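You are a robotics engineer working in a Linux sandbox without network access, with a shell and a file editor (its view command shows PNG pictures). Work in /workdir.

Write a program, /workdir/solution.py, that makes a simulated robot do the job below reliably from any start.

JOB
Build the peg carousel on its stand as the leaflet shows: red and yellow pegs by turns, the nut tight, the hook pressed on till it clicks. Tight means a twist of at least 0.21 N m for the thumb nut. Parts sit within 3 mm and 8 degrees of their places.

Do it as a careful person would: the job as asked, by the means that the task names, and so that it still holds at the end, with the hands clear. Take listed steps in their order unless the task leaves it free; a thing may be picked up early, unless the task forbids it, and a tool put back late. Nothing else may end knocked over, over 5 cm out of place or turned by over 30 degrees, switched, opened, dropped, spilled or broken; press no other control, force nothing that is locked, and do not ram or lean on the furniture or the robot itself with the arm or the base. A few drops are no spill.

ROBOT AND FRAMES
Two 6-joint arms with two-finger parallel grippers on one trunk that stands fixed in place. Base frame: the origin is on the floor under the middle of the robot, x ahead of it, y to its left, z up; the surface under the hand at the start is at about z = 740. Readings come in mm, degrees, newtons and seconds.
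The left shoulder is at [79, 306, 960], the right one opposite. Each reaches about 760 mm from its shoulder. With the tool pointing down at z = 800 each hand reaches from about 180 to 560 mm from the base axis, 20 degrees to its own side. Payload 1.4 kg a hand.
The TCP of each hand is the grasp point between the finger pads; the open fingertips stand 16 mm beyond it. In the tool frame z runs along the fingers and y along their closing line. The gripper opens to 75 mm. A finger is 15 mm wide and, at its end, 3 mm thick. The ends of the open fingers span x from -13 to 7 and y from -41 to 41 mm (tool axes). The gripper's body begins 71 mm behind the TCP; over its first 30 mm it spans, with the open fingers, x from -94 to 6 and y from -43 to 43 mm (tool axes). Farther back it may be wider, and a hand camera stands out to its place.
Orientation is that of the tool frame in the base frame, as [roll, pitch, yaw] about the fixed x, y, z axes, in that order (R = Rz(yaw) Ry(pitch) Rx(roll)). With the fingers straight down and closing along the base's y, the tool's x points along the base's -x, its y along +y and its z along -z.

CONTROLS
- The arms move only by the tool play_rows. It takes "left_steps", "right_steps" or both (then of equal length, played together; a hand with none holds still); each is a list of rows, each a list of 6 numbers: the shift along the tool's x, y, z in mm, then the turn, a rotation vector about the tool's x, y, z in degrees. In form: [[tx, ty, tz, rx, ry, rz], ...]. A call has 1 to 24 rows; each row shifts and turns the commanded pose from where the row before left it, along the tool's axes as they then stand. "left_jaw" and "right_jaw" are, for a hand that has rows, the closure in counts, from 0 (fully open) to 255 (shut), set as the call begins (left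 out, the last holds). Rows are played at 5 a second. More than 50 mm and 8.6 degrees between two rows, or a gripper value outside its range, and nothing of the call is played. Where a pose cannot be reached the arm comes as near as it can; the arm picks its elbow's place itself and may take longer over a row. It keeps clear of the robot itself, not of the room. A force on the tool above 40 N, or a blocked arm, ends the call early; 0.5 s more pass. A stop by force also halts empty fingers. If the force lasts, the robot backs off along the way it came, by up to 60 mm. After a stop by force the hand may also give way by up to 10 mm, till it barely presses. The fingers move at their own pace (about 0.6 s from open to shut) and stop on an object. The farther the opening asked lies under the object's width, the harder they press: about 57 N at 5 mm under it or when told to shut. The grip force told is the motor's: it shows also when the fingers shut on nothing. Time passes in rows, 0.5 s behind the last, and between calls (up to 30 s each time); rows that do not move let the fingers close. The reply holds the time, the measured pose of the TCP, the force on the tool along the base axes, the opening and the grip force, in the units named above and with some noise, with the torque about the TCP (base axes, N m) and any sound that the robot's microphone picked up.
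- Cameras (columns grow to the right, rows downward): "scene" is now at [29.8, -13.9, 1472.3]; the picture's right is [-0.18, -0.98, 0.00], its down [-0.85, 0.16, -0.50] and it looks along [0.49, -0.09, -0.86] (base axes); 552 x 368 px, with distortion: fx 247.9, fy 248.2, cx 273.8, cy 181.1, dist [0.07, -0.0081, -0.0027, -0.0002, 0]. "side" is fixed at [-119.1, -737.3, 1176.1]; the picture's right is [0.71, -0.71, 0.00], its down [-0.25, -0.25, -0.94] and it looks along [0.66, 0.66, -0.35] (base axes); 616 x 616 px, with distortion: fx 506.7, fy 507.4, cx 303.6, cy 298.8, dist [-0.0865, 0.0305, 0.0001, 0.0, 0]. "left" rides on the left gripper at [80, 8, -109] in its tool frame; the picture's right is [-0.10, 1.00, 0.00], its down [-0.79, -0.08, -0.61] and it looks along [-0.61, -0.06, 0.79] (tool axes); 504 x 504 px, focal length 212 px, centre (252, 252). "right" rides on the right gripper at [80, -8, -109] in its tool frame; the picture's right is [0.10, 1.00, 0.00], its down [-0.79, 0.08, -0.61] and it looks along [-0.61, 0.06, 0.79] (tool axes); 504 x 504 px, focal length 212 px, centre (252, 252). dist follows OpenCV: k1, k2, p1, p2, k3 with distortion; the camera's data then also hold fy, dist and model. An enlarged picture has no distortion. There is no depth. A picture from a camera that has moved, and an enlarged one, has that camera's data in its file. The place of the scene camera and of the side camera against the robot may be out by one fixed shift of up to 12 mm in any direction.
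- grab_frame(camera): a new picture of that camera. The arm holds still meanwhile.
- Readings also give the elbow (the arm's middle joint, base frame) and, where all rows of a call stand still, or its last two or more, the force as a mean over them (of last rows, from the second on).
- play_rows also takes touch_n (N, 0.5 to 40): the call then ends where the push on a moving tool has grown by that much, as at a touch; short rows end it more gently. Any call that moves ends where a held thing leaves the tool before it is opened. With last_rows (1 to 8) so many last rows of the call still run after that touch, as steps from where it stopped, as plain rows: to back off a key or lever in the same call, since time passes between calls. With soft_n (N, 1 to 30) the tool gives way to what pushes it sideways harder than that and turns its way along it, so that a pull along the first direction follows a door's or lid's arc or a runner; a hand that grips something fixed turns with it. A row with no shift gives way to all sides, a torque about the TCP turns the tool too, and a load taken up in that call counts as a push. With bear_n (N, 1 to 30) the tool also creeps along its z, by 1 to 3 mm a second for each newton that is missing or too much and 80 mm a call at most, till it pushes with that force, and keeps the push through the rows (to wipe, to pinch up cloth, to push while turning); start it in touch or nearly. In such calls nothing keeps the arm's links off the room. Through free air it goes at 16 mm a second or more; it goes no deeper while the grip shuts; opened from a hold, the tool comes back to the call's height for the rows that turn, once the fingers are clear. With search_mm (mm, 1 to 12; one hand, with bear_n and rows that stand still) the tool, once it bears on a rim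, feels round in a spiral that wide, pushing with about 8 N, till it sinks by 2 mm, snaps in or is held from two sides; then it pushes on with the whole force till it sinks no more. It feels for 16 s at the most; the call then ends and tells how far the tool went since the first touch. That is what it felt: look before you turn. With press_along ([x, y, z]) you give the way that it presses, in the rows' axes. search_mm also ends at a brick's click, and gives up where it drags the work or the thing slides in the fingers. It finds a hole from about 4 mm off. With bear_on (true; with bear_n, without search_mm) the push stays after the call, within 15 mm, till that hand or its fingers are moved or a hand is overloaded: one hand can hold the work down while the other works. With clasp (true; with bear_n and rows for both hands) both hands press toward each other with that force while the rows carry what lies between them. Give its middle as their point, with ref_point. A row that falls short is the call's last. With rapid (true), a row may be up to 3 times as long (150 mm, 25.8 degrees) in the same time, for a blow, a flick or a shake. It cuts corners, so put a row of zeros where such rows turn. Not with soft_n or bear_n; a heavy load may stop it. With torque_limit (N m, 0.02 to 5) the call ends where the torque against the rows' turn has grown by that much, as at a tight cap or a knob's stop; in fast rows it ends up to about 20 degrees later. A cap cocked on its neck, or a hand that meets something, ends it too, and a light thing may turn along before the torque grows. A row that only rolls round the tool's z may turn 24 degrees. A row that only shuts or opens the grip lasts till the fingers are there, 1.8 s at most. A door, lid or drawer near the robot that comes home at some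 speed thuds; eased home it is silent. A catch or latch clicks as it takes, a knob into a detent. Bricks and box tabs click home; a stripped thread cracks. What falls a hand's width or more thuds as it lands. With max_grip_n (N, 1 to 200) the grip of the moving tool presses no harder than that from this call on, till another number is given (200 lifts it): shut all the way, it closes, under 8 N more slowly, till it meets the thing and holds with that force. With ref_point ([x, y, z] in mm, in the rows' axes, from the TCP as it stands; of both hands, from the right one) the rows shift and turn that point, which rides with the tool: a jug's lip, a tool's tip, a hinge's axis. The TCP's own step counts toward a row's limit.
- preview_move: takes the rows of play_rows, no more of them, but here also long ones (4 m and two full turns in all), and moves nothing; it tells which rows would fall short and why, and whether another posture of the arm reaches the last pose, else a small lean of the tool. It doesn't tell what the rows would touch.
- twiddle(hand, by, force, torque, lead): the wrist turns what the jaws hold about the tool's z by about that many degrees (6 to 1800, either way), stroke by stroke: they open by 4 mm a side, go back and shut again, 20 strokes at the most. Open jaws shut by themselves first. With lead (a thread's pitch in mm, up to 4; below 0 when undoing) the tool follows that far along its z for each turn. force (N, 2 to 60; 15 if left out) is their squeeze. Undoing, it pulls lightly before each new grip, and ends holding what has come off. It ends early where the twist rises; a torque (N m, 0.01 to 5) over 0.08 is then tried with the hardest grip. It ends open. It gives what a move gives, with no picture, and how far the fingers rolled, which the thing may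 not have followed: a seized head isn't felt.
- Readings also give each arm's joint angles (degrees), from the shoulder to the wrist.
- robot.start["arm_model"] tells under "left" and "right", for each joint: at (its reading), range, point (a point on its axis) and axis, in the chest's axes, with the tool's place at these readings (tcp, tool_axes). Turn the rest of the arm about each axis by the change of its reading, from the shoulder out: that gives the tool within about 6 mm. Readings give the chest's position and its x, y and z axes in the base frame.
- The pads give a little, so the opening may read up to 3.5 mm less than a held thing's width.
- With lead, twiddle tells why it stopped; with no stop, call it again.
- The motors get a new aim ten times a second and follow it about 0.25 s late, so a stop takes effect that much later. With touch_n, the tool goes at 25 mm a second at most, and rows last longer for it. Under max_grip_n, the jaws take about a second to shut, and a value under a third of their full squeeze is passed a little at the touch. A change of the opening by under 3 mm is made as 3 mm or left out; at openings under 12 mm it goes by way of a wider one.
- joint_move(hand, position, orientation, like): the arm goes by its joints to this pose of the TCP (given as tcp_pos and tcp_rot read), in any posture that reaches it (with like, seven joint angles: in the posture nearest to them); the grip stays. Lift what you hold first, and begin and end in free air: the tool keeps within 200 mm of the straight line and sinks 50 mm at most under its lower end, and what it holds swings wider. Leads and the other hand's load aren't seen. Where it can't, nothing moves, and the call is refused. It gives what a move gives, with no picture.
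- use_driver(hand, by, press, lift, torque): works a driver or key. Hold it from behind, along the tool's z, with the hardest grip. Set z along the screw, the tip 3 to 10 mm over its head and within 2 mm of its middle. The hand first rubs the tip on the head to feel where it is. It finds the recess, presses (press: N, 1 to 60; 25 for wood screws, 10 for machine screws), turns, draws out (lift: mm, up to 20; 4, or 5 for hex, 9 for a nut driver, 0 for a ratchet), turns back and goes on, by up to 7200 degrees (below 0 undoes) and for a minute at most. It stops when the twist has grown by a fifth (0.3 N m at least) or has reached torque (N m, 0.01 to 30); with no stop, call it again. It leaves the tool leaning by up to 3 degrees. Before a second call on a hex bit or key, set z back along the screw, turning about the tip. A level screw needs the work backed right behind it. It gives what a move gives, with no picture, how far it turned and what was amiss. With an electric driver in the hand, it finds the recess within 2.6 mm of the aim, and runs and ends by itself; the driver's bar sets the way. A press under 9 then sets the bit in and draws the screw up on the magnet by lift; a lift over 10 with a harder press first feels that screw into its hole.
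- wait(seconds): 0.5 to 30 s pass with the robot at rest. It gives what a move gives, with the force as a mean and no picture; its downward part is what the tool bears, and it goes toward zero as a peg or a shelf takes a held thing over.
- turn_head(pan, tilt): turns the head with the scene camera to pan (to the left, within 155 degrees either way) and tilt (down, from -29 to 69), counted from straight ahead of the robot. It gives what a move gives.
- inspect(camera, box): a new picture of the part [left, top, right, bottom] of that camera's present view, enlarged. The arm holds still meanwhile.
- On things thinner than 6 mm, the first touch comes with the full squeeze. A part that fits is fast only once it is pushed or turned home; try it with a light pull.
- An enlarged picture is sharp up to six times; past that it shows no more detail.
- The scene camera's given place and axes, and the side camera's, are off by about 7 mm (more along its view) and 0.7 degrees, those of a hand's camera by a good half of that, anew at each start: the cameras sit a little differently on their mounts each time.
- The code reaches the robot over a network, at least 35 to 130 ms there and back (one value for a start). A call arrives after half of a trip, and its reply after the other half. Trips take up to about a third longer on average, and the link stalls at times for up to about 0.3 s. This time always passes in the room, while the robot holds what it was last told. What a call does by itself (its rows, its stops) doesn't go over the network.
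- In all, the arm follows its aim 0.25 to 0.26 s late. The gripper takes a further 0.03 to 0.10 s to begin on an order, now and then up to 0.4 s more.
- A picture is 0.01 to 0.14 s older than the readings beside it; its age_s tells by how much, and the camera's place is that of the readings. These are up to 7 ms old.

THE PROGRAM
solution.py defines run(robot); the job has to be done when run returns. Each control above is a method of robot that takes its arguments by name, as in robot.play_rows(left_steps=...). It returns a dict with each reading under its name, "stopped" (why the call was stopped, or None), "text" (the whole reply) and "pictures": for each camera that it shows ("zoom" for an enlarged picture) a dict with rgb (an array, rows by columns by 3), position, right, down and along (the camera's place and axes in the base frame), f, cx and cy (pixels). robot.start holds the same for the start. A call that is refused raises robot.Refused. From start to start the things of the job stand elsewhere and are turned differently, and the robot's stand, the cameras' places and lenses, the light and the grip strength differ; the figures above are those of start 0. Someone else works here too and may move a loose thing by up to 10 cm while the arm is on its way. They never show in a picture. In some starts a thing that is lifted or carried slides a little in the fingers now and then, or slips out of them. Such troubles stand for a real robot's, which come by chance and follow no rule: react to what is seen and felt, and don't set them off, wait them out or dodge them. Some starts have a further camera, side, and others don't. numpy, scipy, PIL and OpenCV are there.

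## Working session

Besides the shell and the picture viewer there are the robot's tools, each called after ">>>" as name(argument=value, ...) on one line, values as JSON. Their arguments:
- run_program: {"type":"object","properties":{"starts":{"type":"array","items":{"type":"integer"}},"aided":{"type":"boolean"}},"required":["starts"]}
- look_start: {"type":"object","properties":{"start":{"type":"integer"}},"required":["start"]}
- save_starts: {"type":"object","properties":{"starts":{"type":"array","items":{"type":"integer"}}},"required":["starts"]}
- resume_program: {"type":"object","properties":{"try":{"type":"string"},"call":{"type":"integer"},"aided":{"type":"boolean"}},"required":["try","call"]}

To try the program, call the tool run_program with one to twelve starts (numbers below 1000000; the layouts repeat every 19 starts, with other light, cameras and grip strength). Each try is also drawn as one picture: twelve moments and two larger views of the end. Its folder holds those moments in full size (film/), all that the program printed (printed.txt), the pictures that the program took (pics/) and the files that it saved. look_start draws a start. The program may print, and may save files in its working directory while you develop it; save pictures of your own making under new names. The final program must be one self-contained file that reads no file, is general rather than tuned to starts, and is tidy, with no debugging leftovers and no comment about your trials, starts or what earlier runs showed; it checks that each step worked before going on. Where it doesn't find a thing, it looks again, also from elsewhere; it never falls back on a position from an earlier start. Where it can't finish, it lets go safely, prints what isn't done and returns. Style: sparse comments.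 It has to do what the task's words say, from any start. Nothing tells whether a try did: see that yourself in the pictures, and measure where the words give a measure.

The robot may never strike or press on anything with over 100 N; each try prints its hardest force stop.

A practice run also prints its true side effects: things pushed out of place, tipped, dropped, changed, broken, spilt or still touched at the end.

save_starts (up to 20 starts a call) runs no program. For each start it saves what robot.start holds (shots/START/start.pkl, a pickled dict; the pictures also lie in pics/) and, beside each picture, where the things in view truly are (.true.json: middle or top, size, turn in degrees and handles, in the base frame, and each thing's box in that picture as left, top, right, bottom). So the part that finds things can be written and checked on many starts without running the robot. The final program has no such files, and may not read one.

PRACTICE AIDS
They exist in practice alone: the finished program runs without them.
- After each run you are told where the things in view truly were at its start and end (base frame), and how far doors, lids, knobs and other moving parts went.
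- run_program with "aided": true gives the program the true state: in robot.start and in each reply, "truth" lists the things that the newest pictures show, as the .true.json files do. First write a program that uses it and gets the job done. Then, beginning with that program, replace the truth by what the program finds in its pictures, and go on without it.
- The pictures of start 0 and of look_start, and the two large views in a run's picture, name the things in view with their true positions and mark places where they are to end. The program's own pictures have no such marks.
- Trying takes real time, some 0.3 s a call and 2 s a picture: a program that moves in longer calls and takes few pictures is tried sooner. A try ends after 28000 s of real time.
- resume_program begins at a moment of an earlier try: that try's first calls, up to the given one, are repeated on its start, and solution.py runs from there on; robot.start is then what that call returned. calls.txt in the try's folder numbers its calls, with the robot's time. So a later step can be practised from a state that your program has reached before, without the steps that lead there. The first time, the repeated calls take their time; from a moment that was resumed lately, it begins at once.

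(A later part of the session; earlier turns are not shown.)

>>> run_program(starts=[71,65,69,74,58,59,61,66,68,72,73,70], aided=false)

```text
start 71: the program ran to its end; ended at 1724 s after 769 calls; force stops 0; side effects: none; picture: runs/032_start71/film.png
truly, at the start (base frame, mm): carousel arm middle [425.0, 216.0, 763.0], turned -90.0 degrees; carousel arm middle [499.0, 263.0, 760.0], turned 111.0 degrees; carousel arm middle [566.0, 76.0, 755.0], turned -21.0 degrees; carousel arm middle [563.0, 216.0, 763.0], turned -90.0 degrees; carousel arm middle [609.0, 216.0, 763.0], turned -90.0 degrees; carousel arm middle [711.0, 178.0, 759.0], turned -109.0 degrees; hub cover middle [675.0, -337.0, 757.0], turned 167.0 degrees; red hanging peg middle [504.0, -163.0, 781.0], turned 48.0 degrees; red hanging peg middle [535.0, -319.0, 781.0], turned -147.0 degrees; red hanging peg middle [505.0, -370.0, 787.0], turned -90.0 degrees; yellow hanging peg middle [460.0, -256.0, 781.0], turned 106.0 degrees; yellow hanging peg middle [376.0, -322.0, 758.0], turned -180.0 degrees; yellow hanging peg middle [464.0, -359.0, 781.0], turned -103.0 degrees; thumb nut middle [643.0, -216.0, 754.0], turned -58.0 degrees; swivel hook middle [628.0, -156.0, 756.0], turned -153.0 degrees
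truly, at the end (base frame, mm): carousel arm middle [628.0, -10.0, 811.0], turned 30.0 degrees; carousel arm middle [560.0, -129.0, 811.0], turned -90.0 degrees; carousel arm middle [628.0, -89.0, 811.0], turned -29.0 degrees; carousel arm middle [558.0, 29.0, 811.0], turned 92.0 degrees; carousel arm middle [491.0, -89.0, 811.0], turned -150.0 degrees; carousel arm middle [729.0, 174.0, 749.0], turned -98.0 degrees; hub cover middle [675.0, -337.0, 757.0], turned 167.0 degrees; red hanging peg middle [504.0, -163.0, 781.0], turned 48.0 degrees; red hanging peg middle [535.0, -319.0, 781.0], turned -147.0 degrees; red hanging peg middle [505.0, -370.0, 787.0], turned -90.0 degrees; yellow hanging peg middle [435.0, -260.0, 787.0], turned 90.0 degrees; yellow hanging peg middle [350.0, -312.0, 751.0], turned -180.0 degrees; yellow hanging peg middle [464.0, -359.0, 781.0], turned -103.0 degrees; thumb nut middle [643.0, -216.0, 754.0], turned -58.0 degrees; swivel hook middle [628.0, -156.0, 757.0], turned -153.0 degrees
UNDONE ['1 x arm not in place', '3 x red not in place', '3 x yellow not in place', '1 x cover not in place', '1 x nut not in place', '1 x hook not in place']

start 65: the program ran to its end; ended at 1997 s after 1119 calls; force stops 0; side effects: none; picture: runs/032_start65/film.png
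truly, at the start (base frame, mm): carousel arm middle [535.0, 1.0, 755.0], turned -123.0 degrees; carousel arm middle [444.0, 144.0, 763.0], turned -10.0 degrees; carousel arm middle [406.0, 71.0, 755.0], turned -7.0 degrees; carousel arm middle [433.0, 278.0, 753.0], turned 29.0 degrees; carousel arm middle [559.0, 166.0, 763.0], turned -90.0 degrees; carousel arm middle [639.0, 31.0, 755.0], turned -87.0 degrees; hub cover middle [685.0, -368.0, 753.0], turned 87.0 degrees; red hanging peg middle [422.0, -306.0, 781.0], turned 58.0 degrees; red hanging peg middle [468.0, -366.0, 786.0], turned 90.0 degrees; red hanging peg middle [423.0, -478.0, 781.0], turned 128.0 degrees; yellow hanging peg middle [381.0, -275.0, 781.0], turned 73.0 degrees; yellow hanging peg middle [385.0, -370.0, 787.0], turned -90.0 degrees; yellow hanging peg middle [385.0, -420.0, 787.0], turned -90.0 degrees; thumb nut middle [548.0, -275.0, 754.0], turned -100.0 degrees; swivel hook middle [510.0, -328.0, 756.0], turned 16.0 degrees; carousel hub middle [510.0, -100.0, 828.0], turned -90.0 degrees
truly, at the end (base frame, mm): carousel arm middle [578.0, -61.0, 811.0], turned 30.0 degrees; carousel arm middle [511.0, -21.0, 811.0], turned 90.0 degrees; carousel arm middle [578.0, -140.0, 811.0], turned -30.0 degrees; carousel arm middle [440.0, -136.0, 811.0], turned -153.0 degrees; carousel arm middle [508.0, -178.0, 811.0], turned -92.0 degrees; carousel arm middle [443.0, -59.0, 811.0], turned 149.0 degrees; hub cover middle [510.0, -100.0, 830.0], turned -158.0 degrees; red hanging peg middle [506.0, -223.0, 800.0], turned 88.0 degrees; red hanging peg middle [616.0, -38.0, 800.0], turned 30.0 degrees; red hanging peg middle [405.0, -35.0, 800.0], turned 149.0 degrees; yellow hanging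 peg middle [616.0, -162.0, 800.0], turned -30.0 degrees; yellow hanging peg middle [400.0, -156.0, 800.0], turned 27.0 degrees; yellow hanging peg middle [511.0, 23.0, 800.0], turned -90.0 degrees; thumb nut middle [510.0, -100.0, 843.0], turned -117.0 degrees; swivel hook middle [510.0, -100.0, 891.0], turned 91.0 degrees
UNDONE []

start 69: the program ran to its end; ended at 2360 s after 1495 calls; force stops 0; side effects: none; picture: runs/032_start69/film.png
truly, at the start (base frame, mm): carousel arm middle [425.0, 266.0, 763.0], turned -90.0 degrees; carousel arm middle [471.0, 266.0, 763.0], turned -90.0 degrees; carousel arm middle [539.0, 160.0, 755.0], turned -70.0 degrees; carousel arm middle [657.0, 119.0, 755.0], turned 133.0 degrees; carousel arm middle [588.0, 361.0, 755.0], turned 19.0 degrees; carousel arm middle [720.0, 285.0, 752.0], turned 70.0 degrees; hub cover middle [793.0, -302.0, 748.0], turned 47.0 degrees; red hanging peg middle [503.0, -170.0, 781.0], turned 170.0 degrees; red hanging peg middle [460.0, -267.0, 781.0], turned -90.0 degrees; red hanging peg middle [526.0, -363.0, 781.0], turned -175.0 degrees; yellow hanging peg middle [428.0, -155.0, 781.0], turned 104.0 degrees; yellow hanging peg middle [391.0, -277.0, 781.0], turned -111.0 degrees; yellow hanging peg middle [434.0, -368.0, 781.0], turned 99.0 degrees; thumb nut middle [595.0, -120.0, 754.0], turned -119.0 degrees; swivel hook middle [559.0, -197.0, 757.0], turned 159.0 degrees
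truly, at the end (base frame, mm): carousel arm middle [562.0, 78.0, 811.0], turned 89.0 degrees; carousel arm middle [558.0, -79.0, 811.0], turned -91.0 degrees; carousel arm middle [629.0, 38.0, 811.0], turned 30.0 degrees; carousel arm middle [493.0, 41.0, 811.0], turned 149.0 degrees; carousel arm middle [627.0, -40.0, 811.0], turned -31.0 degrees; carousel arm middle [491.0, -38.0, 811.0], turned -151.0 degrees; hub cover middle [560.0, 0.0, 830.0], turned 61.0 degrees; red hanging peg middle [557.0, -124.0, 800.0], turned 90.0 degrees; red hanging peg middle [668.0, 60.0, 800.0], turned -151.0 degrees; red hanging peg middle [454.0, 63.0, 800.0], turned -31.0 degrees; yellow hanging peg middle [563.0, 124.0, 800.0], turned 87.0 degrees; yellow hanging peg middle [452.0, -60.0, 800.0], turned -151.0 degrees; yellow hanging peg middle [666.0, -63.0, 800.0], turned -31.0 degrees; thumb nut middle [560.0, 0.0, 843.0], turned -95.0 degrees; swivel hook middle [560.0, 0.0, 891.0], turned 149.0 degrees
UNDONE []

start 74: the program ran to its end; ended at 1895 s after 1089 calls; force stops 0; side effects: none; picture: runs/032_start74/film.png
truly, at the start (base frame, mm): carousel arm middle [275.0, 516.0, 763.0], turned -90.0 degrees; carousel arm middle [366.0, 388.0, 755.0], turned 32.0 degrees; carousel arm middle [367.0, 516.0, 763.0], turned -90.0 degrees; carousel arm middle [524.0, 518.0, 754.0], turned -17.0 degrees; carousel arm middle [447.0, 622.0, 755.0], turned 11.0 degrees; carousel arm middle [483.0, 413.0, 755.0], turned 106.0 degrees; hub cover middle [673.0, 0.0, 748.0], turned 19.0 degrees; red hanging peg middle [331.0, 26.0, 757.0], turned -173.0 degrees; red hanging peg middle [410.0, -49.0, 781.0], turned -59.0 degrees; red hanging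 peg middle [355.0, -70.0, 787.0], turned -90.0 degrees; yellow hanging peg middle [260.0, 69.0, 781.0], turned 176.0 degrees; yellow hanging peg middle [242.0, -23.0, 781.0], turned -163.0 degrees; yellow hanging peg middle [266.0, -106.0, 786.0], turned -48.0 degrees; thumb nut middle [494.0, 108.0, 754.0], turned -59.0 degrees; swivel hook middle [428.0, 145.0, 756.0], turned 112.0 degrees; carousel hub middle [410.0, 250.0, 828.0], turned -90.0 degrees
truly, at the end (base frame, mm): carousel arm middle [410.0, 329.0, 811.0], turned 90.0 degrees; carousel arm middle [478.0, 210.0, 811.0], turned -30.0 degrees; carousel arm middle [410.0, 171.0, 811.0], turned -90.0 degrees; carousel arm middle [342.0, 211.0, 811.0], turned -150.0 degrees; carousel arm middle [343.0, 290.0, 811.0], turned 149.0 degrees; carousel arm middle [478.0, 289.0, 811.0], turned 30.0 degrees; hub cover middle [410.0, 250.0, 830.0], turned 38.0 degrees; red hanging peg middle [517.0, 312.0, 800.0], turned -150.0 degrees; red hanging peg middle [303.0, 313.0, 800.0], turned -31.0 degrees; red hanging peg middle [410.0, 126.0, 800.0], turned -90.0 degrees; yellow hanging peg middle [517.0, 187.0, 800.0], turned 150.0 degrees; yellow hanging peg middle [303.0, 189.0, 800.0], turned -150.0 degrees; yellow hanging peg middle [410.0, 373.0, 800.0], turned -90.0 degrees; thumb nut middle [410.0, 250.0, 843.0], turned -7.0 degrees; swivel hook middle [410.0, 250.0, 891.0], turned -109.0 degrees
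UNDONE []

start 58: the program ran to its end; ended at 1826 s after 1166 calls; force stops 0; side effects: none; picture: runs/032_start58/film.png
truly, at the start (base frame, mm): carousel arm middle [375.0, 166.0, 763.0], turned -90.0 degrees; carousel arm middle [507.0, 264.0, 755.0], turned 80.0 degrees; carousel arm middle [428.0, 28.0, 755.0], turned 158.0 degrees; carousel arm middle [604.0, 32.0, 755.0], turned 108.0 degrees; carousel arm middle [559.0, 166.0, 763.0], turned -90.0 degrees; carousel arm middle [633.0, 169.0, 762.0], turned -120.0 degrees; hub cover middle [653.0, -416.0, 757.0], turned 11.0 degrees; red hanging peg middle [480.0, -263.0, 781.0], turned -1.0 degrees; red hanging peg middle [505.0, -351.0, 781.0], turned 27.0 degrees; red hanging peg middle [514.0, -432.0, 781.0], turned -90.0 degrees; yellow hanging peg middle [439.0, -238.0, 781.0], turned 43.0 degrees; yellow hanging peg middle [360.0, -375.0, 781.0], turned -81.0 degrees; yellow hanging peg middle [358.0, -413.0, 781.0], turned -159.0 degrees; thumb nut middle [588.0, -279.0, 754.0], turned -133.0 degrees; swivel hook middle [569.0, -199.0, 756.0], turned -168.0 degrees; carousel hub middle [510.0, -100.0, 828.0], turned -90.0 degrees
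truly, at the end (base frame, mm): carousel arm middle [579.0, -62.0, 811.0], turned 29.0 degrees; carousel arm middle [441.0, -137.0, 811.0], turned -151.0 degrees; carousel arm middle [577.0, -141.0, 811.0], turned -31.0 degrees; carousel arm middle [511.0, -21.0, 811.0], turned 89.0 degrees; carousel arm middle [508.0, -179.0, 811.0], turned -91.0 degrees; carousel arm middle [442.0, -59.0, 811.0], turned 150.0 degrees; hub cover middle [511.0, -100.0, 830.0], turned 5.0 degrees; red hanging peg middle [618.0, -40.0, 800.0], turned 29.0 degrees; red hanging peg middle [404.0, -37.0, 800.0], turned -31.0 degrees; red hanging peg middle [508.0, -223.0, 800.0], turned -91.0 degrees; yellow hanging peg middle [401.0, -159.0, 800.0], turned 28.0 degrees; yellow hanging peg middle [512.0, 23.0, 800.0], turned -91.0 degrees; yellow hanging peg middle [615.0, -164.0, 800.0], turned 148.0 degrees; thumb nut middle [510.0, -100.0, 843.0], turned -160.0 degrees; swivel hook middle [510.0, -100.0, 891.0], turned 129.0 degrees
UNDONE []

start 59: the program ran to its end; ended at 2158 s after 975 calls; force stops 0; side effects: none; picture: runs/032_start59/film.png
truly, at the start (base frame, mm): carousel arm middle [461.0, 113.0, 755.0], turned -87.0 degrees; carousel arm middle [463.0, 330.0, 758.0], turned 87.0 degrees; carousel arm middle [538.0, 262.0, 763.0], turned -79.0 degrees; carousel arm middle [660.0, 295.0, 763.0], turned 142.0 degrees; carousel arm middle [564.0, 146.0, 755.0], turned 162.0 degrees; carousel arm middle [652.0, 150.0, 755.0], turned -92.0 degrees; hub cover middle [623.0, -317.0, 757.0], turned 103.0 degrees; red hanging peg middle [478.0, -190.0, 781.0], turned -134.0 degrees; red hanging peg middle [505.0, -270.0, 787.0], turned -90.0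 degrees; red hanging peg middle [532.0, -389.0, 781.0], turned -82.0 degrees; yellow hanging peg middle [408.0, -196.0, 781.0], turned 49.0 degrees; yellow hanging peg middle [462.0, -277.0, 781.0], turned -4.0 degrees; yellow hanging peg middle [413.0, -359.0, 781.0], turned -4.0 degrees; thumb nut middle [625.0, -170.0, 754.0], turned -170.0 degrees; swivel hook middle [557.0, -222.0, 757.0], turned -175.0 degrees
truly, at the end (base frame, mm): carousel arm middle [629.0, 39.0, 811.0], turned 30.0 degrees; carousel arm middle [464.0, 330.0, 758.0], turned 85.0 degrees; carousel arm middle [561.0, -79.0, 811.0], turned -90.0 degrees; carousel arm middle [660.0, 295.0, 763.0], turned 143.0 degrees; carousel arm middle [629.0, -39.0, 811.0], turned -29.0 degrees; carousel arm middle [560.0, 79.0, 811.0], turned 90.0 degrees; hub cover middle [623.0, -317.0, 757.0], turned 103.0 degrees; red hanging peg middle [420.0, -15.0, 757.0], turned 118.0 degrees; red hanging peg middle [505.0, -270.0, 787.0], turned -90.0 degrees; red hanging peg middle [532.0, -389.0, 781.0], turned -82.0 degrees; yellow hanging peg middle [408.0, -196.0, 781.0], turned 49.0 degrees; yellow hanging peg middle [434.0, -239.0, 787.0], turned 90.0 degrees; yellow hanging peg middle [436.0, -310.0, 787.0], turned -89.0 degrees; thumb nut middle [625.0, -170.0, 754.0], turned -170.0 degrees; swivel hook middle [556.0, -222.0, 756.0], turned -170.0 degrees
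UNDONE ['2 x arm not in place', '3 x red not in place', '3 x yellow not in place', '1 x cover not in place', '1 x nut not in place', '1 x hook not in place']

start 61: the program ran to its end; ended at 1733 s after 1089 calls; force stops 0; side effects: none; picture: runs/032_start61/film.png
truly, at the start (base frame, mm): carousel arm middle [388.0, 225.0, 755.0], turned -98.0 degrees; carousel arm middle [642.0, 404.0, 752.0], turned -3.0 degrees; carousel arm middle [436.0, 184.0, 755.0], turned 91.0 degrees; carousel arm middle [605.0, 161.0, 755.0], turned 63.0 degrees; carousel arm middle [504.0, 364.0, 762.0], turned -57.0 degrees; carousel arm middle [386.0, 408.0, 755.0], turned 178.0 degrees; hub cover middle [565.0, -266.0, 757.0], turned 50.0 degrees; red hanging peg middle [494.0, -148.0, 781.0], turned -29.0 degrees; red hanging peg middle [455.0, -220.0, 787.0], turned -90.0 degrees; red hanging peg middle [455.0, -270.0, 787.0], turned -90.0 degrees; yellow hanging peg middle [400.0, -184.0, 786.0], turned 90.0 degrees; yellow hanging peg middle [385.0, -220.0, 787.0], turned -90.0 degrees; yellow hanging peg middle [370.0, -333.0, 781.0], turned -99.0 degrees; thumb nut middle [569.0, -40.0, 754.0], turned 88.0 degrees; swivel hook middle [530.0, -94.0, 756.0], turned -66.0 degrees
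truly, at the end (base frame, mm): carousel arm middle [578.0, 10.0, 811.0], turned -30.0 degrees; carousel arm middle [441.0, 12.0, 811.0], turned -150.0 degrees; carousel arm middle [578.0, 89.0, 811.0], turned 30.0 degrees; carousel arm middle [443.0, 90.0, 811.0], turned 150.0 degrees; carousel arm middle [508.0, -29.0, 811.0], turned -91.0 degrees; carousel arm middle [511.0, 129.0, 811.0], turned 90.0 degrees; hub cover middle [509.0, 50.0, 830.0], turned -20.0 degrees; red hanging peg middle [507.0, -73.0, 800.0], turned 89.0 degrees; red hanging peg middle [617.0, 111.0, 800.0], turned -150.0 degrees; red hanging peg middle [404.0, 112.0, 800.0], turned -30.0 degrees; yellow hanging peg middle [511.0, 173.0, 800.0], turned 90.0 degrees; yellow hanging peg middle [616.0, -13.0, 800.0], turned -31.0 degrees; yellow hanging peg middle [403.0, -11.0, 800.0], turned -150.0 degrees; thumb nut middle [510.0, 50.0, 843.0], turned -13.0 degrees; swivel hook middle [510.0, 50.0, 891.0], turned 148.0 degrees
UNDONE []

start 66: the program ran to its end; ended at 1956 s after 1247 calls; force stops 0; side effects: none; picture: runs/032_start66/film.png
truly, at the start (base frame, mm): carousel arm middle [425.0, 266.0, 763.0], turned -90.0 degrees; carousel arm middle [489.0, 262.0, 763.0], turned 101.0 degrees; carousel arm middle [671.0, 133.0, 755.0], turned 86.0 degrees; carousel arm middle [577.0, 374.0, 755.0], turned 60.0 degrees; carousel arm middle [709.0, 291.0, 752.0], turned -27.0 degrees; carousel arm middle [526.0, 130.0, 755.0], turned 173.0 degrees; hub cover middle [678.0, -295.0, 757.0], turned 2.0 degrees; red hanging peg middle [485.0, -189.0, 787.0], turned 125.0 degrees; red hanging peg middle [548.0, -282.0, 781.0], turned -167.0 degrees;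 red hanging peg middle [545.0, -344.0, 781.0], turned 131.0 degrees; yellow hanging peg middle [466.0, -238.0, 781.0], turned -157.0 degrees; yellow hanging peg middle [378.0, -286.0, 781.0], turned -176.0 degrees; yellow hanging peg middle [405.0, -372.0, 781.0], turned -142.0 degrees; thumb nut middle [650.0, -200.0, 754.0], turned -90.0 degrees; swivel hook middle [570.0, -117.0, 756.0], turned -54.0 degrees
truly, at the end (base frame, mm): carousel arm middle [626.0, -42.0, 811.0], turned -32.0 degrees; carousel arm middle [562.0, 79.0, 811.0], turned 89.0 degrees; carousel arm middle [493.0, 41.0, 811.0], turned 149.0 degrees; carousel arm middle [491.0, -38.0, 811.0], turned -151.0 degrees; carousel arm middle [558.0, -78.0, 811.0], turned -92.0 degrees; carousel arm middle [629.0, 38.0, 811.0], turned 29.0 degrees; hub cover middle [560.0, 1.0, 830.0], turned -112.0 degrees; red hanging peg middle [668.0, 59.0, 800.0], turned 29.0 degrees; red hanging peg middle [556.0, -123.0, 800.0], turned -94.0 degrees; red hanging peg middle [454.0, 63.0, 800.0], turned 149.0 degrees; yellow hanging peg middle [563.0, 124.0, 800.0], turned -91.0 degrees; yellow hanging peg middle [452.0, -59.0, 800.0], turned -151.0 degrees; yellow hanging peg middle [664.0, -66.0, 800.0], turned -32.0 degrees; thumb nut middle [560.0, 0.0, 843.0], turned -87.0 degrees; swivel hook middle [560.0, 0.0, 891.0], turned 88.0 degrees
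UNDONE []

start 68: the program ran to its end; ended at 1798 s after 1145 calls; force stops 0; side effects: pc peg3 is still touched; picture: runs/032_start68/film.png
truly, at the start (base frame, mm): carousel arm middle [464.0, 186.0, 755.0], turned -161.0 degrees; carousel arm middle [421.0, 316.0, 763.0], turned -90.0 degrees; carousel arm middle [467.0, 316.0, 763.0], turned -90.0 degrees; carousel arm middle [513.0, 316.0, 763.0], turned -90.0 degrees; carousel arm middle [612.0, 165.0, 755.0], turned -10.0 degrees; carousel arm middle [641.0, 322.0, 750.0], turned -179.0 degrees; hub cover middle [640.0, -265.0, 757.0], turned 86.0 degrees; red hanging peg middle [511.0, -80.0, 781.0], turned -161.0 degrees; red hanging peg middle [492.0, -233.0, 781.0], turned -106.0 degrees; red hanging peg middle [455.0, -270.0, 787.0], turned -90.0 degrees; yellow hanging peg middle [370.0, -73.0, 781.0], turned -156.0 degrees; yellow hanging peg middle [383.0, -224.0, 757.0], turned -98.0 degrees; yellow hanging peg middle [385.0, -270.0, 787.0], turned -90.0 degrees; thumb nut middle [612.0, -94.0, 754.0], turned -139.0 degrees; swivel hook middle [560.0, -173.0, 756.0], turned 75.0 degrees; carousel hub middle [510.0, 50.0, 828.0], turned -90.0 degrees
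truly, at the end (base frame, mm): carousel arm middle [579.0, 87.0, 811.0], turned 28.0 degrees; carousel arm middle [513.0, 129.0, 811.0], turned 88.0 degrees; carousel arm middle [508.0, -28.0, 811.0], turned -91.0 degrees; carousel arm middle [443.0, 91.0, 811.0], turned 149.0 degrees; carousel arm middle [577.0, 8.0, 811.0], turned -32.0 degrees; carousel arm middle [441.0, 13.0, 811.0], turned -151.0 degrees; hub cover middle [511.0, 50.0, 830.0], turned -148.0 degrees; red hanging peg middle [404.0, 114.0, 800.0], turned -31.0 degrees; red hanging peg middle [507.0, -73.0, 800.0], turned -92.0 degrees; red hanging peg middle [619.0, 109.0, 800.0], turned -151.0 degrees; yellow hanging peg middle [402.0, -10.0, 800.0], turned -151.0 degrees; yellow hanging peg middle [368.0, -188.0, 769.0], turned -55.0 degrees; yellow hanging peg middle [515.0, 173.0, 800.0], turned -92.0 degrees; thumb nut middle [510.0, 50.0, 843.0], turned -113.0 degrees; swivel hook middle [510.0, 50.0, 891.0], turned 149.0 degrees; grey work board middle [490.0, 50.0, 775.0], turned -90.0 degrees
UNDONE ['1 x yellow not in place']

start 72: the program ran to its end; ended at 1771 s after 1086 calls; force stops 0; side effects: none; picture: runs/032_start72/film.png
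truly, at the start (base frame, mm): carousel arm middle [374.0, 311.0, 755.0], turned -178.0 degrees; carousel arm middle [378.0, 415.0, 763.0], turned -90.0 degrees; carousel arm middle [467.0, 416.0, 763.0], turned -90.0 degrees; carousel arm middle [519.0, 304.0, 755.0], turned 152.0 degrees; carousel arm middle [546.0, 448.0, 763.0], turned -80.0 degrees; carousel arm middle [632.0, 450.0, 758.0], turned 132.0 degrees; hub cover middle [743.0, -130.0, 748.0], turned 72.0 degrees; red hanging peg middle [466.0, -16.0, 781.0], turned 10.0 degrees; red hanging peg middle [506.0, -147.0, 781.0], turned 54.0 degrees; red hanging peg middle [455.0, -170.0, 787.0], turned -90.0 degrees; yellow hanging peg middle [365.0, -26.0, 781.0], turned -56.0 degrees; yellow hanging peg middle [336.0, -100.0, 781.0], turned -15.0 degrees; yellow hanging peg middle [421.0, -208.0, 781.0], turned -89.0 degrees; thumb nut middle [586.0, -68.0, 754.0], turned -124.0 degrees; swivel hook middle [560.0, 52.0, 756.0], turned 97.0 degrees
truly, at the end (base frame, mm): carousel arm middle [577.0, 108.0, 811.0], turned -31.0 degrees; carousel arm middle [512.0, 228.0, 811.0], turned 89.0 degrees; carousel arm middle [509.0, 71.0, 811.0], turned -91.0 degrees; carousel arm middle [579.0, 188.0, 811.0], turned 29.0 degrees; carousel arm middle [443.0, 191.0, 811.0], turned 149.0 degrees; carousel arm middle [441.0, 111.0, 811.0], turned -150.0 degrees; hub cover middle [511.0, 149.0, 830.0], turned 72.0 degrees; red hanging peg middle [405.0, 214.0, 800.0], turned 148.0 degrees; red hanging peg middle [509.0, 26.0, 800.0], turned 90.0 degrees; red hanging peg middle [618.0, 209.0, 800.0], turned -151.0 degrees; yellow hanging peg middle [616.0, 85.0, 800.0], turned 150.0 degrees; yellow hanging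 peg middle [403.0, 89.0, 800.0], turned 29.0 degrees; yellow hanging peg middle [513.0, 273.0, 800.0], turned -91.0 degrees; thumb nut middle [510.0, 150.0, 843.0], turned -144.0 degrees; swivel hook middle [510.0, 150.0, 891.0], turned -130.0 degrees
UNDONE []

start 73: the program ran to its end; ended at 1951 s after 1272 calls; force stops 0; side effects: none; picture: runs/032_start73/film.png
truly, at the start (base frame, mm): carousel arm middle [521.0, 160.0, 755.0], turned 6.0 degrees; carousel arm middle [425.0, 249.0, 762.0], turned 145.0 degrees; carousel arm middle [646.0, 121.0, 755.0], turned -74.0 degrees; carousel arm middle [473.0, 366.0, 755.0], turned -177.0 degrees; carousel arm middle [566.0, 253.0, 763.0], turned 30.0 degrees; carousel arm middle [671.0, 320.0, 762.0], turned -93.0 degrees; hub cover middle [635.0, -300.0, 757.0], turned -90.0 degrees; red hanging peg middle [489.0, -149.0, 781.0], turned -17.0 degrees; red hanging peg middle [537.0, -264.0, 781.0], turned -23.0 degrees; red hanging peg middle [554.0, -353.0, 781.0], turned -63.0 degrees; yellow hanging peg middle [458.0, -231.0, 781.0], turned 9.0 degrees; yellow hanging peg middle [392.0, -247.0, 781.0], turned -67.0 degrees; yellow hanging peg middle [435.0, -320.0, 787.0], turned -90.0 degrees; thumb nut middle [650.0, -200.0, 754.0], turned -90.0 degrees; swivel hook middle [630.0, -107.0, 756.0], turned 166.0 degrees; carousel hub middle [560.0, 0.0, 828.0], turned -90.0 degrees
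truly, at the end (base frame, mm): carousel arm middle [628.0, -39.0, 811.0], turned -30.0 degrees; carousel arm middle [560.0, -78.0, 811.0], turned -89.0 degrees; carousel arm middle [492.0, -39.0, 811.0], turned -150.0 degrees; carousel arm middle [628.0, 38.0, 811.0], turned 29.0 degrees; carousel arm middle [559.0, 79.0, 811.0], turned 91.0 degrees; carousel arm middle [492.0, 39.0, 811.0], turned 150.0 degrees; hub cover middle [560.0, 0.0, 830.0], turned 36.0 degrees; red hanging peg middle [561.0, -123.0, 800.0], turned -89.0 degrees; red hanging peg middle [669.0, 60.0, 800.0], turned 28.0 degrees; red hanging peg middle [453.0, 62.0, 800.0], turned -30.0 degrees; yellow hanging peg middle [559.0, 125.0, 800.0], turned 90.0 degrees; yellow hanging peg middle [453.0, -61.0, 800.0], turned 30.0 degrees; yellow hanging peg middle [666.0, -62.0, 800.0], turned 151.0 degrees; thumb nut middle [560.0, 0.0, 843.0], turned -155.0 degrees; swivel hook middle [560.0, 0.0, 891.0], turned 149.0 degrees
UNDONE []

start 70: the program ran to its end; ended at 1948 s after 1125 calls; force stops 0; side effects: none; picture: runs/032_start70/film.png
truly, at the start (base frame, mm): carousel arm middle [442.0, 217.0, 755.0], turned 88.0 degrees; carousel arm middle [380.0, 428.0, 755.0], turned 36.0 degrees; carousel arm middle [618.0, 362.0, 760.0], turned 6.0 degrees; carousel arm middle [515.0, 412.0, 760.0], turned 82.0 degrees; carousel arm middle [547.0, 250.0, 755.0], turned 35.0 degrees; carousel arm middle [643.0, 284.0, 755.0], turned -88.0 degrees; hub cover middle [621.0, -214.0, 757.0], turned -44.0 degrees; red hanging peg middle [455.0, -120.0, 787.0], turned -90.0 degrees; red hanging peg middle [479.0, -155.0, 781.0], turned 80.0 degrees; red hanging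 peg middle [467.0, -210.0, 757.0], turned -88.0 degrees; yellow hanging peg middle [366.0, -74.0, 781.0], turned -30.0 degrees; yellow hanging peg middle [333.0, -184.0, 781.0], turned 5.0 degrees; yellow hanging peg middle [429.0, -215.0, 781.0], turned -73.0 degrees; thumb nut middle [566.0, -4.0, 754.0], turned 94.0 degrees; swivel hook middle [504.0, -99.0, 756.0], turned -53.0 degrees; carousel hub middle [510.0, 100.0, 828.0], turned -90.0 degrees
truly, at the end (base frame, mm): carousel arm middle [578.0, 60.0, 811.0], turned -30.0 degrees; carousel arm middle [508.0, 21.0, 811.0], turned -92.0 degrees; carousel arm middle [442.0, 61.0, 811.0], turned -150.0 degrees; carousel arm middle [512.0, 178.0, 811.0], turned 89.0 degrees; carousel arm middle [578.0, 138.0, 811.0], turned 30.0 degrees; carousel arm middle [443.0, 141.0, 811.0], turned 149.0 degrees; hub cover middle [510.0, 99.0, 830.0], turned -43.0 degrees; red hanging peg middle [506.0, -24.0, 800.0], turned -92.0 degrees; red hanging peg middle [405.0, 164.0, 800.0], turned 148.0 degrees; red hanging peg middle [617.0, 161.0, 800.0], turned 32.0 degrees; yellow hanging peg middle [617.0, 37.0, 800.0], turned 150.0 degrees; yellow hanging peg middle [403.0, 38.0, 800.0], turned 30.0 degrees; yellow hanging peg middle [513.0, 223.0, 800.0], turned -91.0 degrees; thumb nut middle [510.0, 100.0, 843.0], turned -177.0 degrees; swivel hook middle [510.0, 100.0, 891.0], turned -31.0 degrees
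UNDONE []
```

```bash
cd /workdir; for s in 71 65 69 74 58 59 61 66 68 72 73 70; do echo "== $s: $(grep -c TROUBLE runs/032_start$s/out.txt) troubles"; grep -E "TROUBLE|!!" runs/032_start$s/out.txt | cut -c1-130 | awk '{k=$0; sub(/^[0-9]+ [0-9]+s /,"",k); if(!(k in c)){o[++n]=k; f[k]=$1" "$2}; c[k]++} END{for(i=1;i<=n;i++) print "   ",f[o[i]],c[o[i]]"x",o[i]}'; done
```

```text
== 71: 37 troubles
    110 233s 1x TROUBLE the fingers do not get round a arm  
    522 969s 36x TROUBLE a arm is out of reach  
== 65: 1 troubles
    709 1332s 1x !! play_rows stopped in row 5 (right hand): the held thing left the tool; the commanded pose is now the measured one [] 
    711 1333s 1x TROUBLE a hook slipped out  
    759 1402s 1x !! play_rows None ['heard: snap'] 
== 69: 2 troubles
    78 129s 1x TROUBLE a red does not sit  
    603 1101s 1x TROUBLE a arm does not sit  
    1147 1851s 1x !! play_rows None ['heard: snap'] 
== 74: 1 troubles
    385 685s 1x TROUBLE a cover is not where it was  
    680 1157s 1x !! play_rows None ['heard: snap'] 
== 58: 0 troubles
    780 1236s 1x !! play_rows None ['heard: snap'] 
== 59: 37 troubles
    26 56s 1x !! play_rows None ["left hand out of reach, approached as far as the arm can: row 10 (row 10: the arm would meet the robot'
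    251 494s 1x !! play_rows stopped in row 7 (left hand): the held thing left the tool; the commanded pose is now the measured one [] 
    254 496s 1x TROUBLE the left hand stopped short: stopped in row 7 (left hand): the held thing left the tool; the commanded pose is no
    391 767s 1x TROUBLE a arm is not where it was  
    480 943s 35x TROUBLE a arm is out of reach  
== 61: 0 troubles
    828 1348s 1x !! play_rows None ['heard: snap'] 
== 66: 0 troubles
    937 1495s 1x !! play_rows None ['heard: snap'] 
== 68: 37 troubles
    755 1146s 1x !! play_rows None ['heard: snap'] 
    1110 1706s 37x TROUBLE no free way  
== 72: 1 troubles
    478 830s 1x TROUBLE no way on with a nut  
    765 1296s 1x !! play_rows None ['heard: snap'] 
== 73: 1 troubles
    859 1355s 1x TROUBLE the fingers do not get round a hook  
    937 1455s 1x !! play_rows None ['heard: snap'] 
== 70: 2 troubles
    137 251s 1x TROUBLE a red does not sit  
    210 393s 1x TROUBLE a nut is not where it was  
    794 1429s 1x !! play_rows None ['heard: snap'] 
```

```bash
cd /workdir; awk '$1>=440 && $1<=560' runs/032_start71/out.txt | grep -v -E "travel|look|STATE|in sight" | cut -c1-220 | head -60
```

```text
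444 801s examine arm mean 0.82 sup 0.90 32 [-13.93  54.1   -2.37  -2.54   3.22  -0.71]  [v135]
444 801s replan 56.4 4.2 0.4791228323807254 [ 0.  0. 30.] 
444 801s plan arm [ 34. 320.  13.]  left take 4.7 cpu 0.5 
444 801s plan arm [150. 224.   9.]  left take inf cpu 0.0 
447 811s examine arm mean 0.88 sup 0.87 36 [-4.09 14.11  3.06  2.1  -1.56  0.57]  [v137]
447 811s replan 14.7 2.7 0.0 [ 0.  0. 30.] 
447 811s plan arm [ 30. 334.  16.]  left take 4.7 cpu 0.6 
447 811s plan arm [150. 224.   9.]  left take inf cpu 0.0 
451 827s examine arm mean 0.85 sup 0.87 0 [ 1.12 -2.18 -2.82 -0.26 -0.76  0.1 ]  [v139]
456 833s at 0.2 [-0.19 -0.04  0.03 -0.05 -0.03  0.14] [ 2.9  0.4 -1.9] 
457 833s refit arm [  0.78   0.01 149.  ] [-0.03 -0.21 -0.11 -0.36  0.14 -0.04]  [v140]
459 837s grip width 14.8 of 16.2 [-0.08  0.36  0.16  0.4  -0.05  0.17] 
460 839s lift [-1.57 -0.31 -2.34 -0.09  0.45 -0.  ] [ 1.3  0.8 -2.7] 
461 840s lift [-1.07 -0.09 -1.94 -0.01  0.25  0.02] [ 0.7 -0.3 -1.6] 
462 840s held arm ['0.84'] [0.39 0.16 0.35 1.18 0.07 0.3 ] 0.84 1.0  [v141]
462 840s plan arm held  left stop 1.9 cpu 0.6 
465 844s held arm ['0.80'] [ 0.09  0.1   0.03  0.51 -0.18  0.08] 0.80 1.0  [v143]
468 850s plan arm [-120.  142.    7.]  right fit 0.4 cpu 2.3 
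475 877s examine arm mean 0.49 sup 0.77 0 [-3.46  0.65  0.23  1.43  0.42 -0.08]  [v145]
478 886s at 0.9 [-1.16  0.07  0.58 -0.01  0.1  -0.09] [-4.5 -4.3  1.9] 
479 886s refit arm [  0.7    0.07 245.  ] [-0.2   0.86 -0.65 -0.18 -0.42  0.  ]  [v146]
480 887s grip width 11.3 of 12.0 [0.69 2.08 3.78 0.78 0.29 0.09] 
481 889s lift [-2.36 -2.33 -7.32 -0.57  0.59 -0.01] [-3.4 -3.  -1.9] 
482 890s lift [ 0.57  0.04 -0.24 -0.22  0.09 -0.1 ] [ 4.9  5.1 -1.9] 
483 890s held arm ['0.73'] [-1.09  0.1   0.07 -0.12 -0.13 -0.18] 0.73 1.0  [v147]
483 890s plan arm held  right fit 0.1 cpu 0.0 
485 894s held arm ['0.75'] [ 0.   -0.01  0.09 -0.04 -0.05 -0.01] 0.75 1.0  [v148]
487 895s watch left 1.9 1.8 [ 0.58 -0.69 -0.43] 280.0 [ 0.74  0.46 -0.49] 
492 903s anchor 0.80 [ 0.04  0.07  0.   -0.   -0.    0.11] ('0.86 1.0', array([-0.05, -0.22,  0.28])) ('0.75 1.0', array([0.37, 0.54, 0.45])) 
492 903s held arm ['0.74'] [-0.07 -0.14  0.45 -0.88  0.1   0.4 ] 0.76 1.0 0.73 1.0  [v151] [v152]
505 914s anchor 0.74 [-0.49 -0.52 -0.01 -0.   -0.01 -0.23] ('0.86 1.0', array([-1.05,  0.05, -0.44])) ('0.63 1.0', array([ 0.37, -0.13, -0.12])) 
505 914s held arm ['0.80'] [-0.45  0.34 -0.26 -0.5  -1.58  0.44] 0.84 1.0 0.77 1.0  [v153] [v154]
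505 914s enter ('arm', 210) left 0.6 q2 88 [0.89 0.45] [ 0.4  -0.03  0.22] [-2.08 -1.09 -1.34] [-0.94  0.33  0.23  0.79 -0.01  0.06] [-2.3 -1.7  5.3] 
506 915s down [-0.24 -0.09  0.78  0.13  0.08 -0.03] [0.4 0.3 0.5] 
510 918s anchor 0.82 [ 0.05 -0.18  0.   -0.   -0.01 -0.12] ('0.93 1.0', array([-0.98,  0.18, -0.12])) ('0.70 1.0', array([ 0.85, -0.15,  0.5 ])) 
510 918s sits ('arm', 210) 0.82 [-0.57 -0.03 -0.28  1.57  0.73 -0.09]  [v155] [v156]
510 918s plan arm [150. 224.   9.]  left take inf cpu 0.0 
510 918s slide arm 5.7 ('left', array([ 0.58, -0.33, -0.74]), array([62.33, -0.85, 13.95]), array([18.48,  7.65,  0.  ])) 
517 949s examine arm mean 0.73 sup 0.13 35 [ 62.66   9.69   3.03 -36.63 -71.1   -3.7 ]  [v158]
520 959s examine arm mean 0.24 sup 0.71 29 [17.34  0.11 -9.19  2.37 10.82  6.24]  [v160]
522 969s plan arm [167. 224.   0.]  left take inf cpu 0.0 
522 969s slide arm inf None 
522 969s TROUBLE a arm is out of reach  
531 990s scene 0.84 
531 990s board [ 0.02 -0.01  0.03 -0.01  0.01  0.02  0.03  0.06] 
531 990s hub [-0.37 -0.05 -0.   -0.   -0.    0.01] [  0.87   0.51 134.  ] 
531 990s shows ('arm', 270) 0.4 px [  0.92   0.09 176.  ] 
531 990s shows ('arm', 30) 0.7 px [  0.74   0.13 165.  ] 
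531 990s shows ('arm', 90) 4.1 px [  0.94   0.11 175.  ] 
531 990s shows ('arm', 210) 1.4 px [  0.92   0.14 187.  ] 
531 990s shows ('arm', 330) 1.3 px [  0.83   0.04 155.  ] 
531 990s survey [('cover', [115.0, -287.0, 7.0], 0), ('hook', [68.0, -106.0, 7.0], 0), ('red', [-56.0, -113.0, 32.0], 0), ('red', [-55.0, -321.0, 38.0], 1), ('red', [-25.0, -269.0, 32.0], 0), ('yellow', [-96.0, -309.0, 3
531 990s plan arm [167. 224.   0.]  left take inf cpu 0.0 
531 990s slide arm inf None 
531 990s TROUBLE a arm is out of reach  
538 990s scene 0.84 
538 990s board [ 0.02 -0.02  0.04 -0.01  0.    0.04  0.01  0.06] 
538 990s hub [-0.35 -0.02 -0.   -0.   -0.    0.1 ] [  0.89   0.51 134.  ] 
538 990s shows ('arm', 270) 0.4 px [  0.92   0.09 176.  ] 
538 990s shows ('arm', 30) 0.4 px [  0.72   0.12 165.  ] 
```

```bash
cd /workdir; awk '$1>=1080 && $1<=1114' runs/032_start68/out.txt | cut -c1-200 | head -50
```

```text
1083 1674s slid [-1.85 -0.87 -0.79 -0.33  0.47  0.35] [-3.2 -2.3  1. ] 
1085 1677s travel right 22 -5.0 [-95. -10. 105.  80.   0.   0.] 
1095 1682s scene 0.89 
1095 1682s board [-0.09  0.35 -0.08  0.22  0.25  0.25  0.16  0.26] 
1095 1682s hub [ 0.41  0.02  0.    0.    0.   -1.22] [ 1.    0.91 38.  ] 
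1095 1682s shows ('red', 30) 0.8 px [ 0.93  0.09 58.  ] 
1095 1682s shows ('red', 270) 1.4 px [ 0.97  0.   81.  ] 
1095 1682s shows ('red', 150) 1.0 px [ 0.96  0.06 82.  ] 
1095 1682s shows ('yellow', 210) 1.2 px [ 0.95  0.08 79.  ] 
1095 1682s shows ('yellow', 90) 0.7 px [ 0.91  0.03 79.  ] 
1095 1682s survey [('yellow', [-131.0, -244.0, 12.0], 0)]  [v297]
1095 1682s STATE 1095 real 4094 
1095 1682s plan yellow [-131. -244.   12.]  right pass 5.6 cpu 0.9 
1096 1685s travel right 48 -1.5 [  52.   12.  145.   13.   27. -102.] 
1099 1697s in sight 0.91 
1100 1697s look right sup 0.85 0.85 n 525 tries 0 doubt 4 [-0.08  0.05 -0.58  0.   -0.06 -0.09]  [v298]
1101 1697s examine yellow mean 0.73 sup 0.89 0 [ 0.42 -0.09  0.58  0.78  1.3   0.15]  [v299]
1105 1702s at 0.2 [-0.02  0.05  0.18 -0.07 -0.04  0.05] [ 1.8  0.7 -3.2] 
1106 1702s refit yellow [  0.8   0.  149. ] [ 0.67 -0.91 -0.06  0.63 -0.04 -0.02]  [v300]
1107 1703s grip width 20.4 of 21.0 [-0.1   2.13  0.18 -0.45 -0.13  0.16] 
1108 1704s lift [-0.87 -0.58 -1.03 -0.12  0.47  0.27] [-0.2 -0.8 -2.3] 
1109 1706s lift [-0.79 -0.38 -1.47 -0.04  0.    0.05] [ 1.2 -0.6 -3.1] 
1110 1706s held yellow ['0.79'] [ 1.19 -0.08  0.27  0.09 -1.91  0.91] 0.79 1.0  [v301]
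1110 1706s plan yellow held  right pass 5.1 cpu 0.8 
1110 1706s travel right 64 23.7 [  6.  29. 111.  53. -61. 100.] 
1110 1706s TROUBLE no free way  
1110 1706s STATE 1110 real 4136 
1111 1715s plan yellow held aside right stop 7.8 cpu 0.4 
1111 1715s travel right 42 22.9 [ 63.  53.  80.  57.  26. -64.] 
1111 1715s TROUBLE no free way  
1111 1715s STATE 1111 real 4161 
1111 1715s plan yellow held aside right stop 7.9 cpu 0.4 
1111 1715s travel right 74 9.1 [-10.  51.  83.  42. -32.  89.] 
1111 1715s TROUBLE no free way  
1111 1715s STATE 1111 real 4172 
1111 1715s plan yellow held aside right stop 7.9 cpu 0.4 
1111 1715s travel right 75 9.8 [-15.  58.  70.  49. -32.  87.] 
1111 1715s TROUBLE no free way  
1111 1715s STATE 1111 real 4181 
1111 1715s plan yellow held aside right stop 8.1 cpu 0.4 
1111 1715s travel right 74 9.1 [ -1.  55.  76.  42. -32.  96.] 
1111 1715s TROUBLE no free way  
1111 1715s STATE 1111 real 4191 
1111 1715s plan yellow held aside right stop 8.9 cpu 0.4 
1111 1715s travel right 44 22.9 [  69.   66.   53.   51.   28. -103.] 
1111 1715s TROUBLE no free way  
1111 1715s STATE 1111 real 4200 
1111 1715s plan yellow held aside right stop 8.5 cpu 0.4 
1111 1715s travel right 68 9.4 [ -4.  66.  54.  71. -29.  57.] 
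1111 1715s TROUBLE no free way  
```

```bash
cd /workdir; awk '$1>=440 && $1<=490' runs/032_start59/out.txt | grep -v -E "travel|look|STATE|in sight" | cut -c1-260 | head -40
```

```text
443 889s at 0.4 [ 0.38 -0.22 -0.34  0.07  0.12 -0.2 ] [ 2.3  1.8 -0.9] 
444 889s refit arm [  0.72   0.13 163.  ] [-1.37 -0.04  0.23 -0.71 -0.13  0.12]  [v120]
445 891s grip width 11.3 of 12.0 [ 1.43 -0.37 -0.65  0.75  0.24 -0.24] 
446 892s lift [-0.85 -1.   -2.67  0.09  0.02 -0.1 ] [ 3.3  3.1 -2.1] 
447 894s lift [-1.22 -1.81 -3.46 -0.61  0.23  0.18] [ 0.4 -0.2 -2.7] 
448 894s held arm ['0.64', '0.36'] [-1.17  0.18  0.34 -0.11  0.39 -0.12] 0.64 1.0  [v121]
448 894s plan arm held  right fit 0.5 cpu 0.0 
450 899s held arm ['0.66', '0.54'] [ 3.17 -0.17  0.71  0.2  -2.21  0.06] 0.66 1.0  [v122]
452 902s watch left 2.2 1.8 [ 0.9   0.01 -0.44] 280.0 [-0.04  0.95 -0.31] 
457 910s anchor 0.82 [ 0.08 -0.04  0.    0.01  0.   -0.18] ('0.80 1.0', array([ 0.29, -0.08, -0.17])) ('0.83 0.9', array([ 0.16, -0.15,  0.55])) 
457 910s held arm ['0.63', '0.45'] [ 1.86  0.19  1.86 -0.1  -2.21 -0.23] 0.62 1.0 0.63 1.0  [v125] [v126]
464 919s anchor 0.63 [-0.29 -0.17 -0.01 -0.   -0.    0.36] ('0.86 1.0', array([-0.74, -0.44, -1.72])) ('0.40 1.0', array([-0.38,  0.42, -0.71])) 
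464 919s held arm ['0.55', '0.51', '0.44'] [-0.97 -0.54 -2.8  -0.73 -2.74  0.33] 0.78 1.0 0.32 1.0  [v127] [v128]
464 919s enter ('arm', 270) left 0.4 q2 47 [0.9  0.44] [ 0.02 -0.    0.52] [ 2.33 -2.56  5.97] [ 2.48 -2.25 10.72  1.86  0.54 -0.3 ] [-4.2 -1.2  4.3] 
467 926s anchor 0.72 [0.02 0.08 0.01 0.01 0.   0.03] ('0.75 1.0', array([ 0.36, -0.08, -0.19])) ('0.69 1.0', array([-0.04,  0.78,  1.02])) 
467 926s held arm ['0.68', '0.48'] [ 2.26  0.42  2.87 -0.68 -0.23  0.57] 0.79 1.0 0.58 1.0  [v129] [v130]
475 936s anchor 0.85 [ 0.12 -0.27 -0.01  0.   -0.    0.09] ('0.88 1.0', array([ 0.08, -0.5 , -0.78])) ('0.82 1.0', array([ 0.47, -0.15, -1.16])) 
475 936s held arm ['0.73', '0.54'] [-2.32  0.21 -0.92  0.   -1.6   0.09] 0.86 1.0 0.61 1.0  [v131] [v132]
475 936s enter ('arm', 270) left 0.6 q2 47 [0.9  0.44] [-0.42 -0.38  0.08] [-0.02 -2.58 -3.02] [-0.42 -0.25  0.22  0.05  0.49 -0.17] [-5.9 -2.2  1.4] 
476 940s down [ 0.24  0.09  1.54 -0.08 -0.11  0.05] [11.6  2.5 -0.5] 
480 943s anchor 0.79 [ 0.32 -0.03  0.    0.01 -0.   -0.1 ] ('0.79 1.0', array([ 0.85, -0.16, -0.07])) ('0.79 1.0', array([0.52, 0.56, 0.21])) 
480 943s sits ('arm', 270) 0.80 [-0.51 -0.56 -0.17  0.16  2.01 -0.2 ]  [v133] [v134]
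480 943s plan arm [101. 295.  13.]  left take inf cpu 0.0 
480 943s slide arm inf None 
480 943s TROUBLE a arm is out of reach  
```

```bash
cd /workdir; export OMP_NUM_THREADS=1; cat dev/v2.py; grep -n "survey" runs/032_start59/out.txt | head -5 | cut -c1-60,380-620;  grep "survey" runs/032_start59/out.txt | grep -o "\[v[0-9]*\]" | head -6 | tr '\n' ' '; grep "survey" runs/032_start71/out.txt | grep -o "^[0-9]* \|\[v[0-9]*\]" | head -20 | tr '\n' ' '
```

```text
# v2.py cols size START[:RUN]/n ...
exec(open('/workdir/dev/lib.py').read().replace("'/workdir/src/[a-y]_*.py'","'/workdir/src/[a-f]_*.py'"))
ims=[]
for a in sys.argv[3:]:
    s,n=a.split('/');s=s.split(':');n=int(n);v,b=getview(rundir(s[0],int(s[1]) if len(s)>1 else None),abs(n));ims.append(draw(v,b if n>0 else [],2 if v.w<600 and int(sys.argv[2])>600 else 1))
mont(ims,int(sys.argv[1]),'/workdir/pics/m.png',int(sys.argv[2]),sys.argv[3:])
4:17 9s survey [('cover', [63.0, -317.0, 7.0], 0), ('hook', , [92.0, 150.0, 7.0], 4), ('arm', [4.0, 146.0, 7.0], 0), ('arm', [100.0, 295.0, 14.0], 4), ('arm', [-23.0, 262.0, 14.0], 2)]  [v001]
196:269 507s survey [('cover', [64.0, -317.0, 7.0], 0), ('hoarm', [100.0, 295.0, 14.0], 2), ('arm', [-22.0, 263.0, 14.0], 0)]  [v079]
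264:382 723s survey [('cover', [64.0, -318.0, 6.0], 0), ('ho('arm', [-16.0, 261.0, 15.0], 1), ('arm', [-100.0, 184.0, 13.0], 0)]  [v105]
284:406 779s survey [('cover', [64.0, -318.0, 6.0], 0), ('ho('arm', [-16.0, 261.0, 15.0], 0)]  [v110]
352:497 991s survey [('cover', [64.0, -318.0, 6.0], 0), ('ho [v135]
[v001] [v079] [v105] [v110] [v135] [v136] 11  [v001] 119  [v033] 531  [v162] 538  [v163] 545  [v164] 552  [v165] 559  [v166] 566  [v167] 573  [v168] 580  [v169] 
```

```bash
cd /workdir; export OMP_NUM_THREADS=1; python3 dev/v2.py 2 900 59/135 71/162 71/1 68/297; grep -E "^(269|382|406|497) .*survey" runs/032_start59/out.txt | sed 's/.*(.nut/nut/' | cut -c1-330; grep "^531 .*survey" runs/032_start71/out.txt | sed 's/.*(.nut/nut/' | cut -c1-300
```

```text
nut', [65.0, -170.0, 5.0], 0), ('arm', [96.0, 162.0, 7.0], 4), ('arm', [100.0, 295.0, 14.0], 2), ('arm', [-22.0, 263.0, 14.0], 0)]  [v079]
nut', [65.0, -170.0, 5.0], 0), ('arm', [100.0, 295.0, 14.0], 1), ('arm', [-16.0, 261.0, 15.0], 1), ('arm', [-100.0, 184.0, 13.0], 0)]  [v105]
nut', [65.0, -170.0, 5.0], 0), ('arm', [101.0, 295.0, 13.0], 1), ('arm', [-16.0, 261.0, 15.0], 0)]  [v110]
nut', [65.0, -170.0, 5.0], 0), ('arm', [101.0, 295.0, 13.0], 1)]  [v135]
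nut', [82.0, -166.0, 5.0], 0), ('arm', [167.0, 224.0, 0.0], 0)]  [v162]
```

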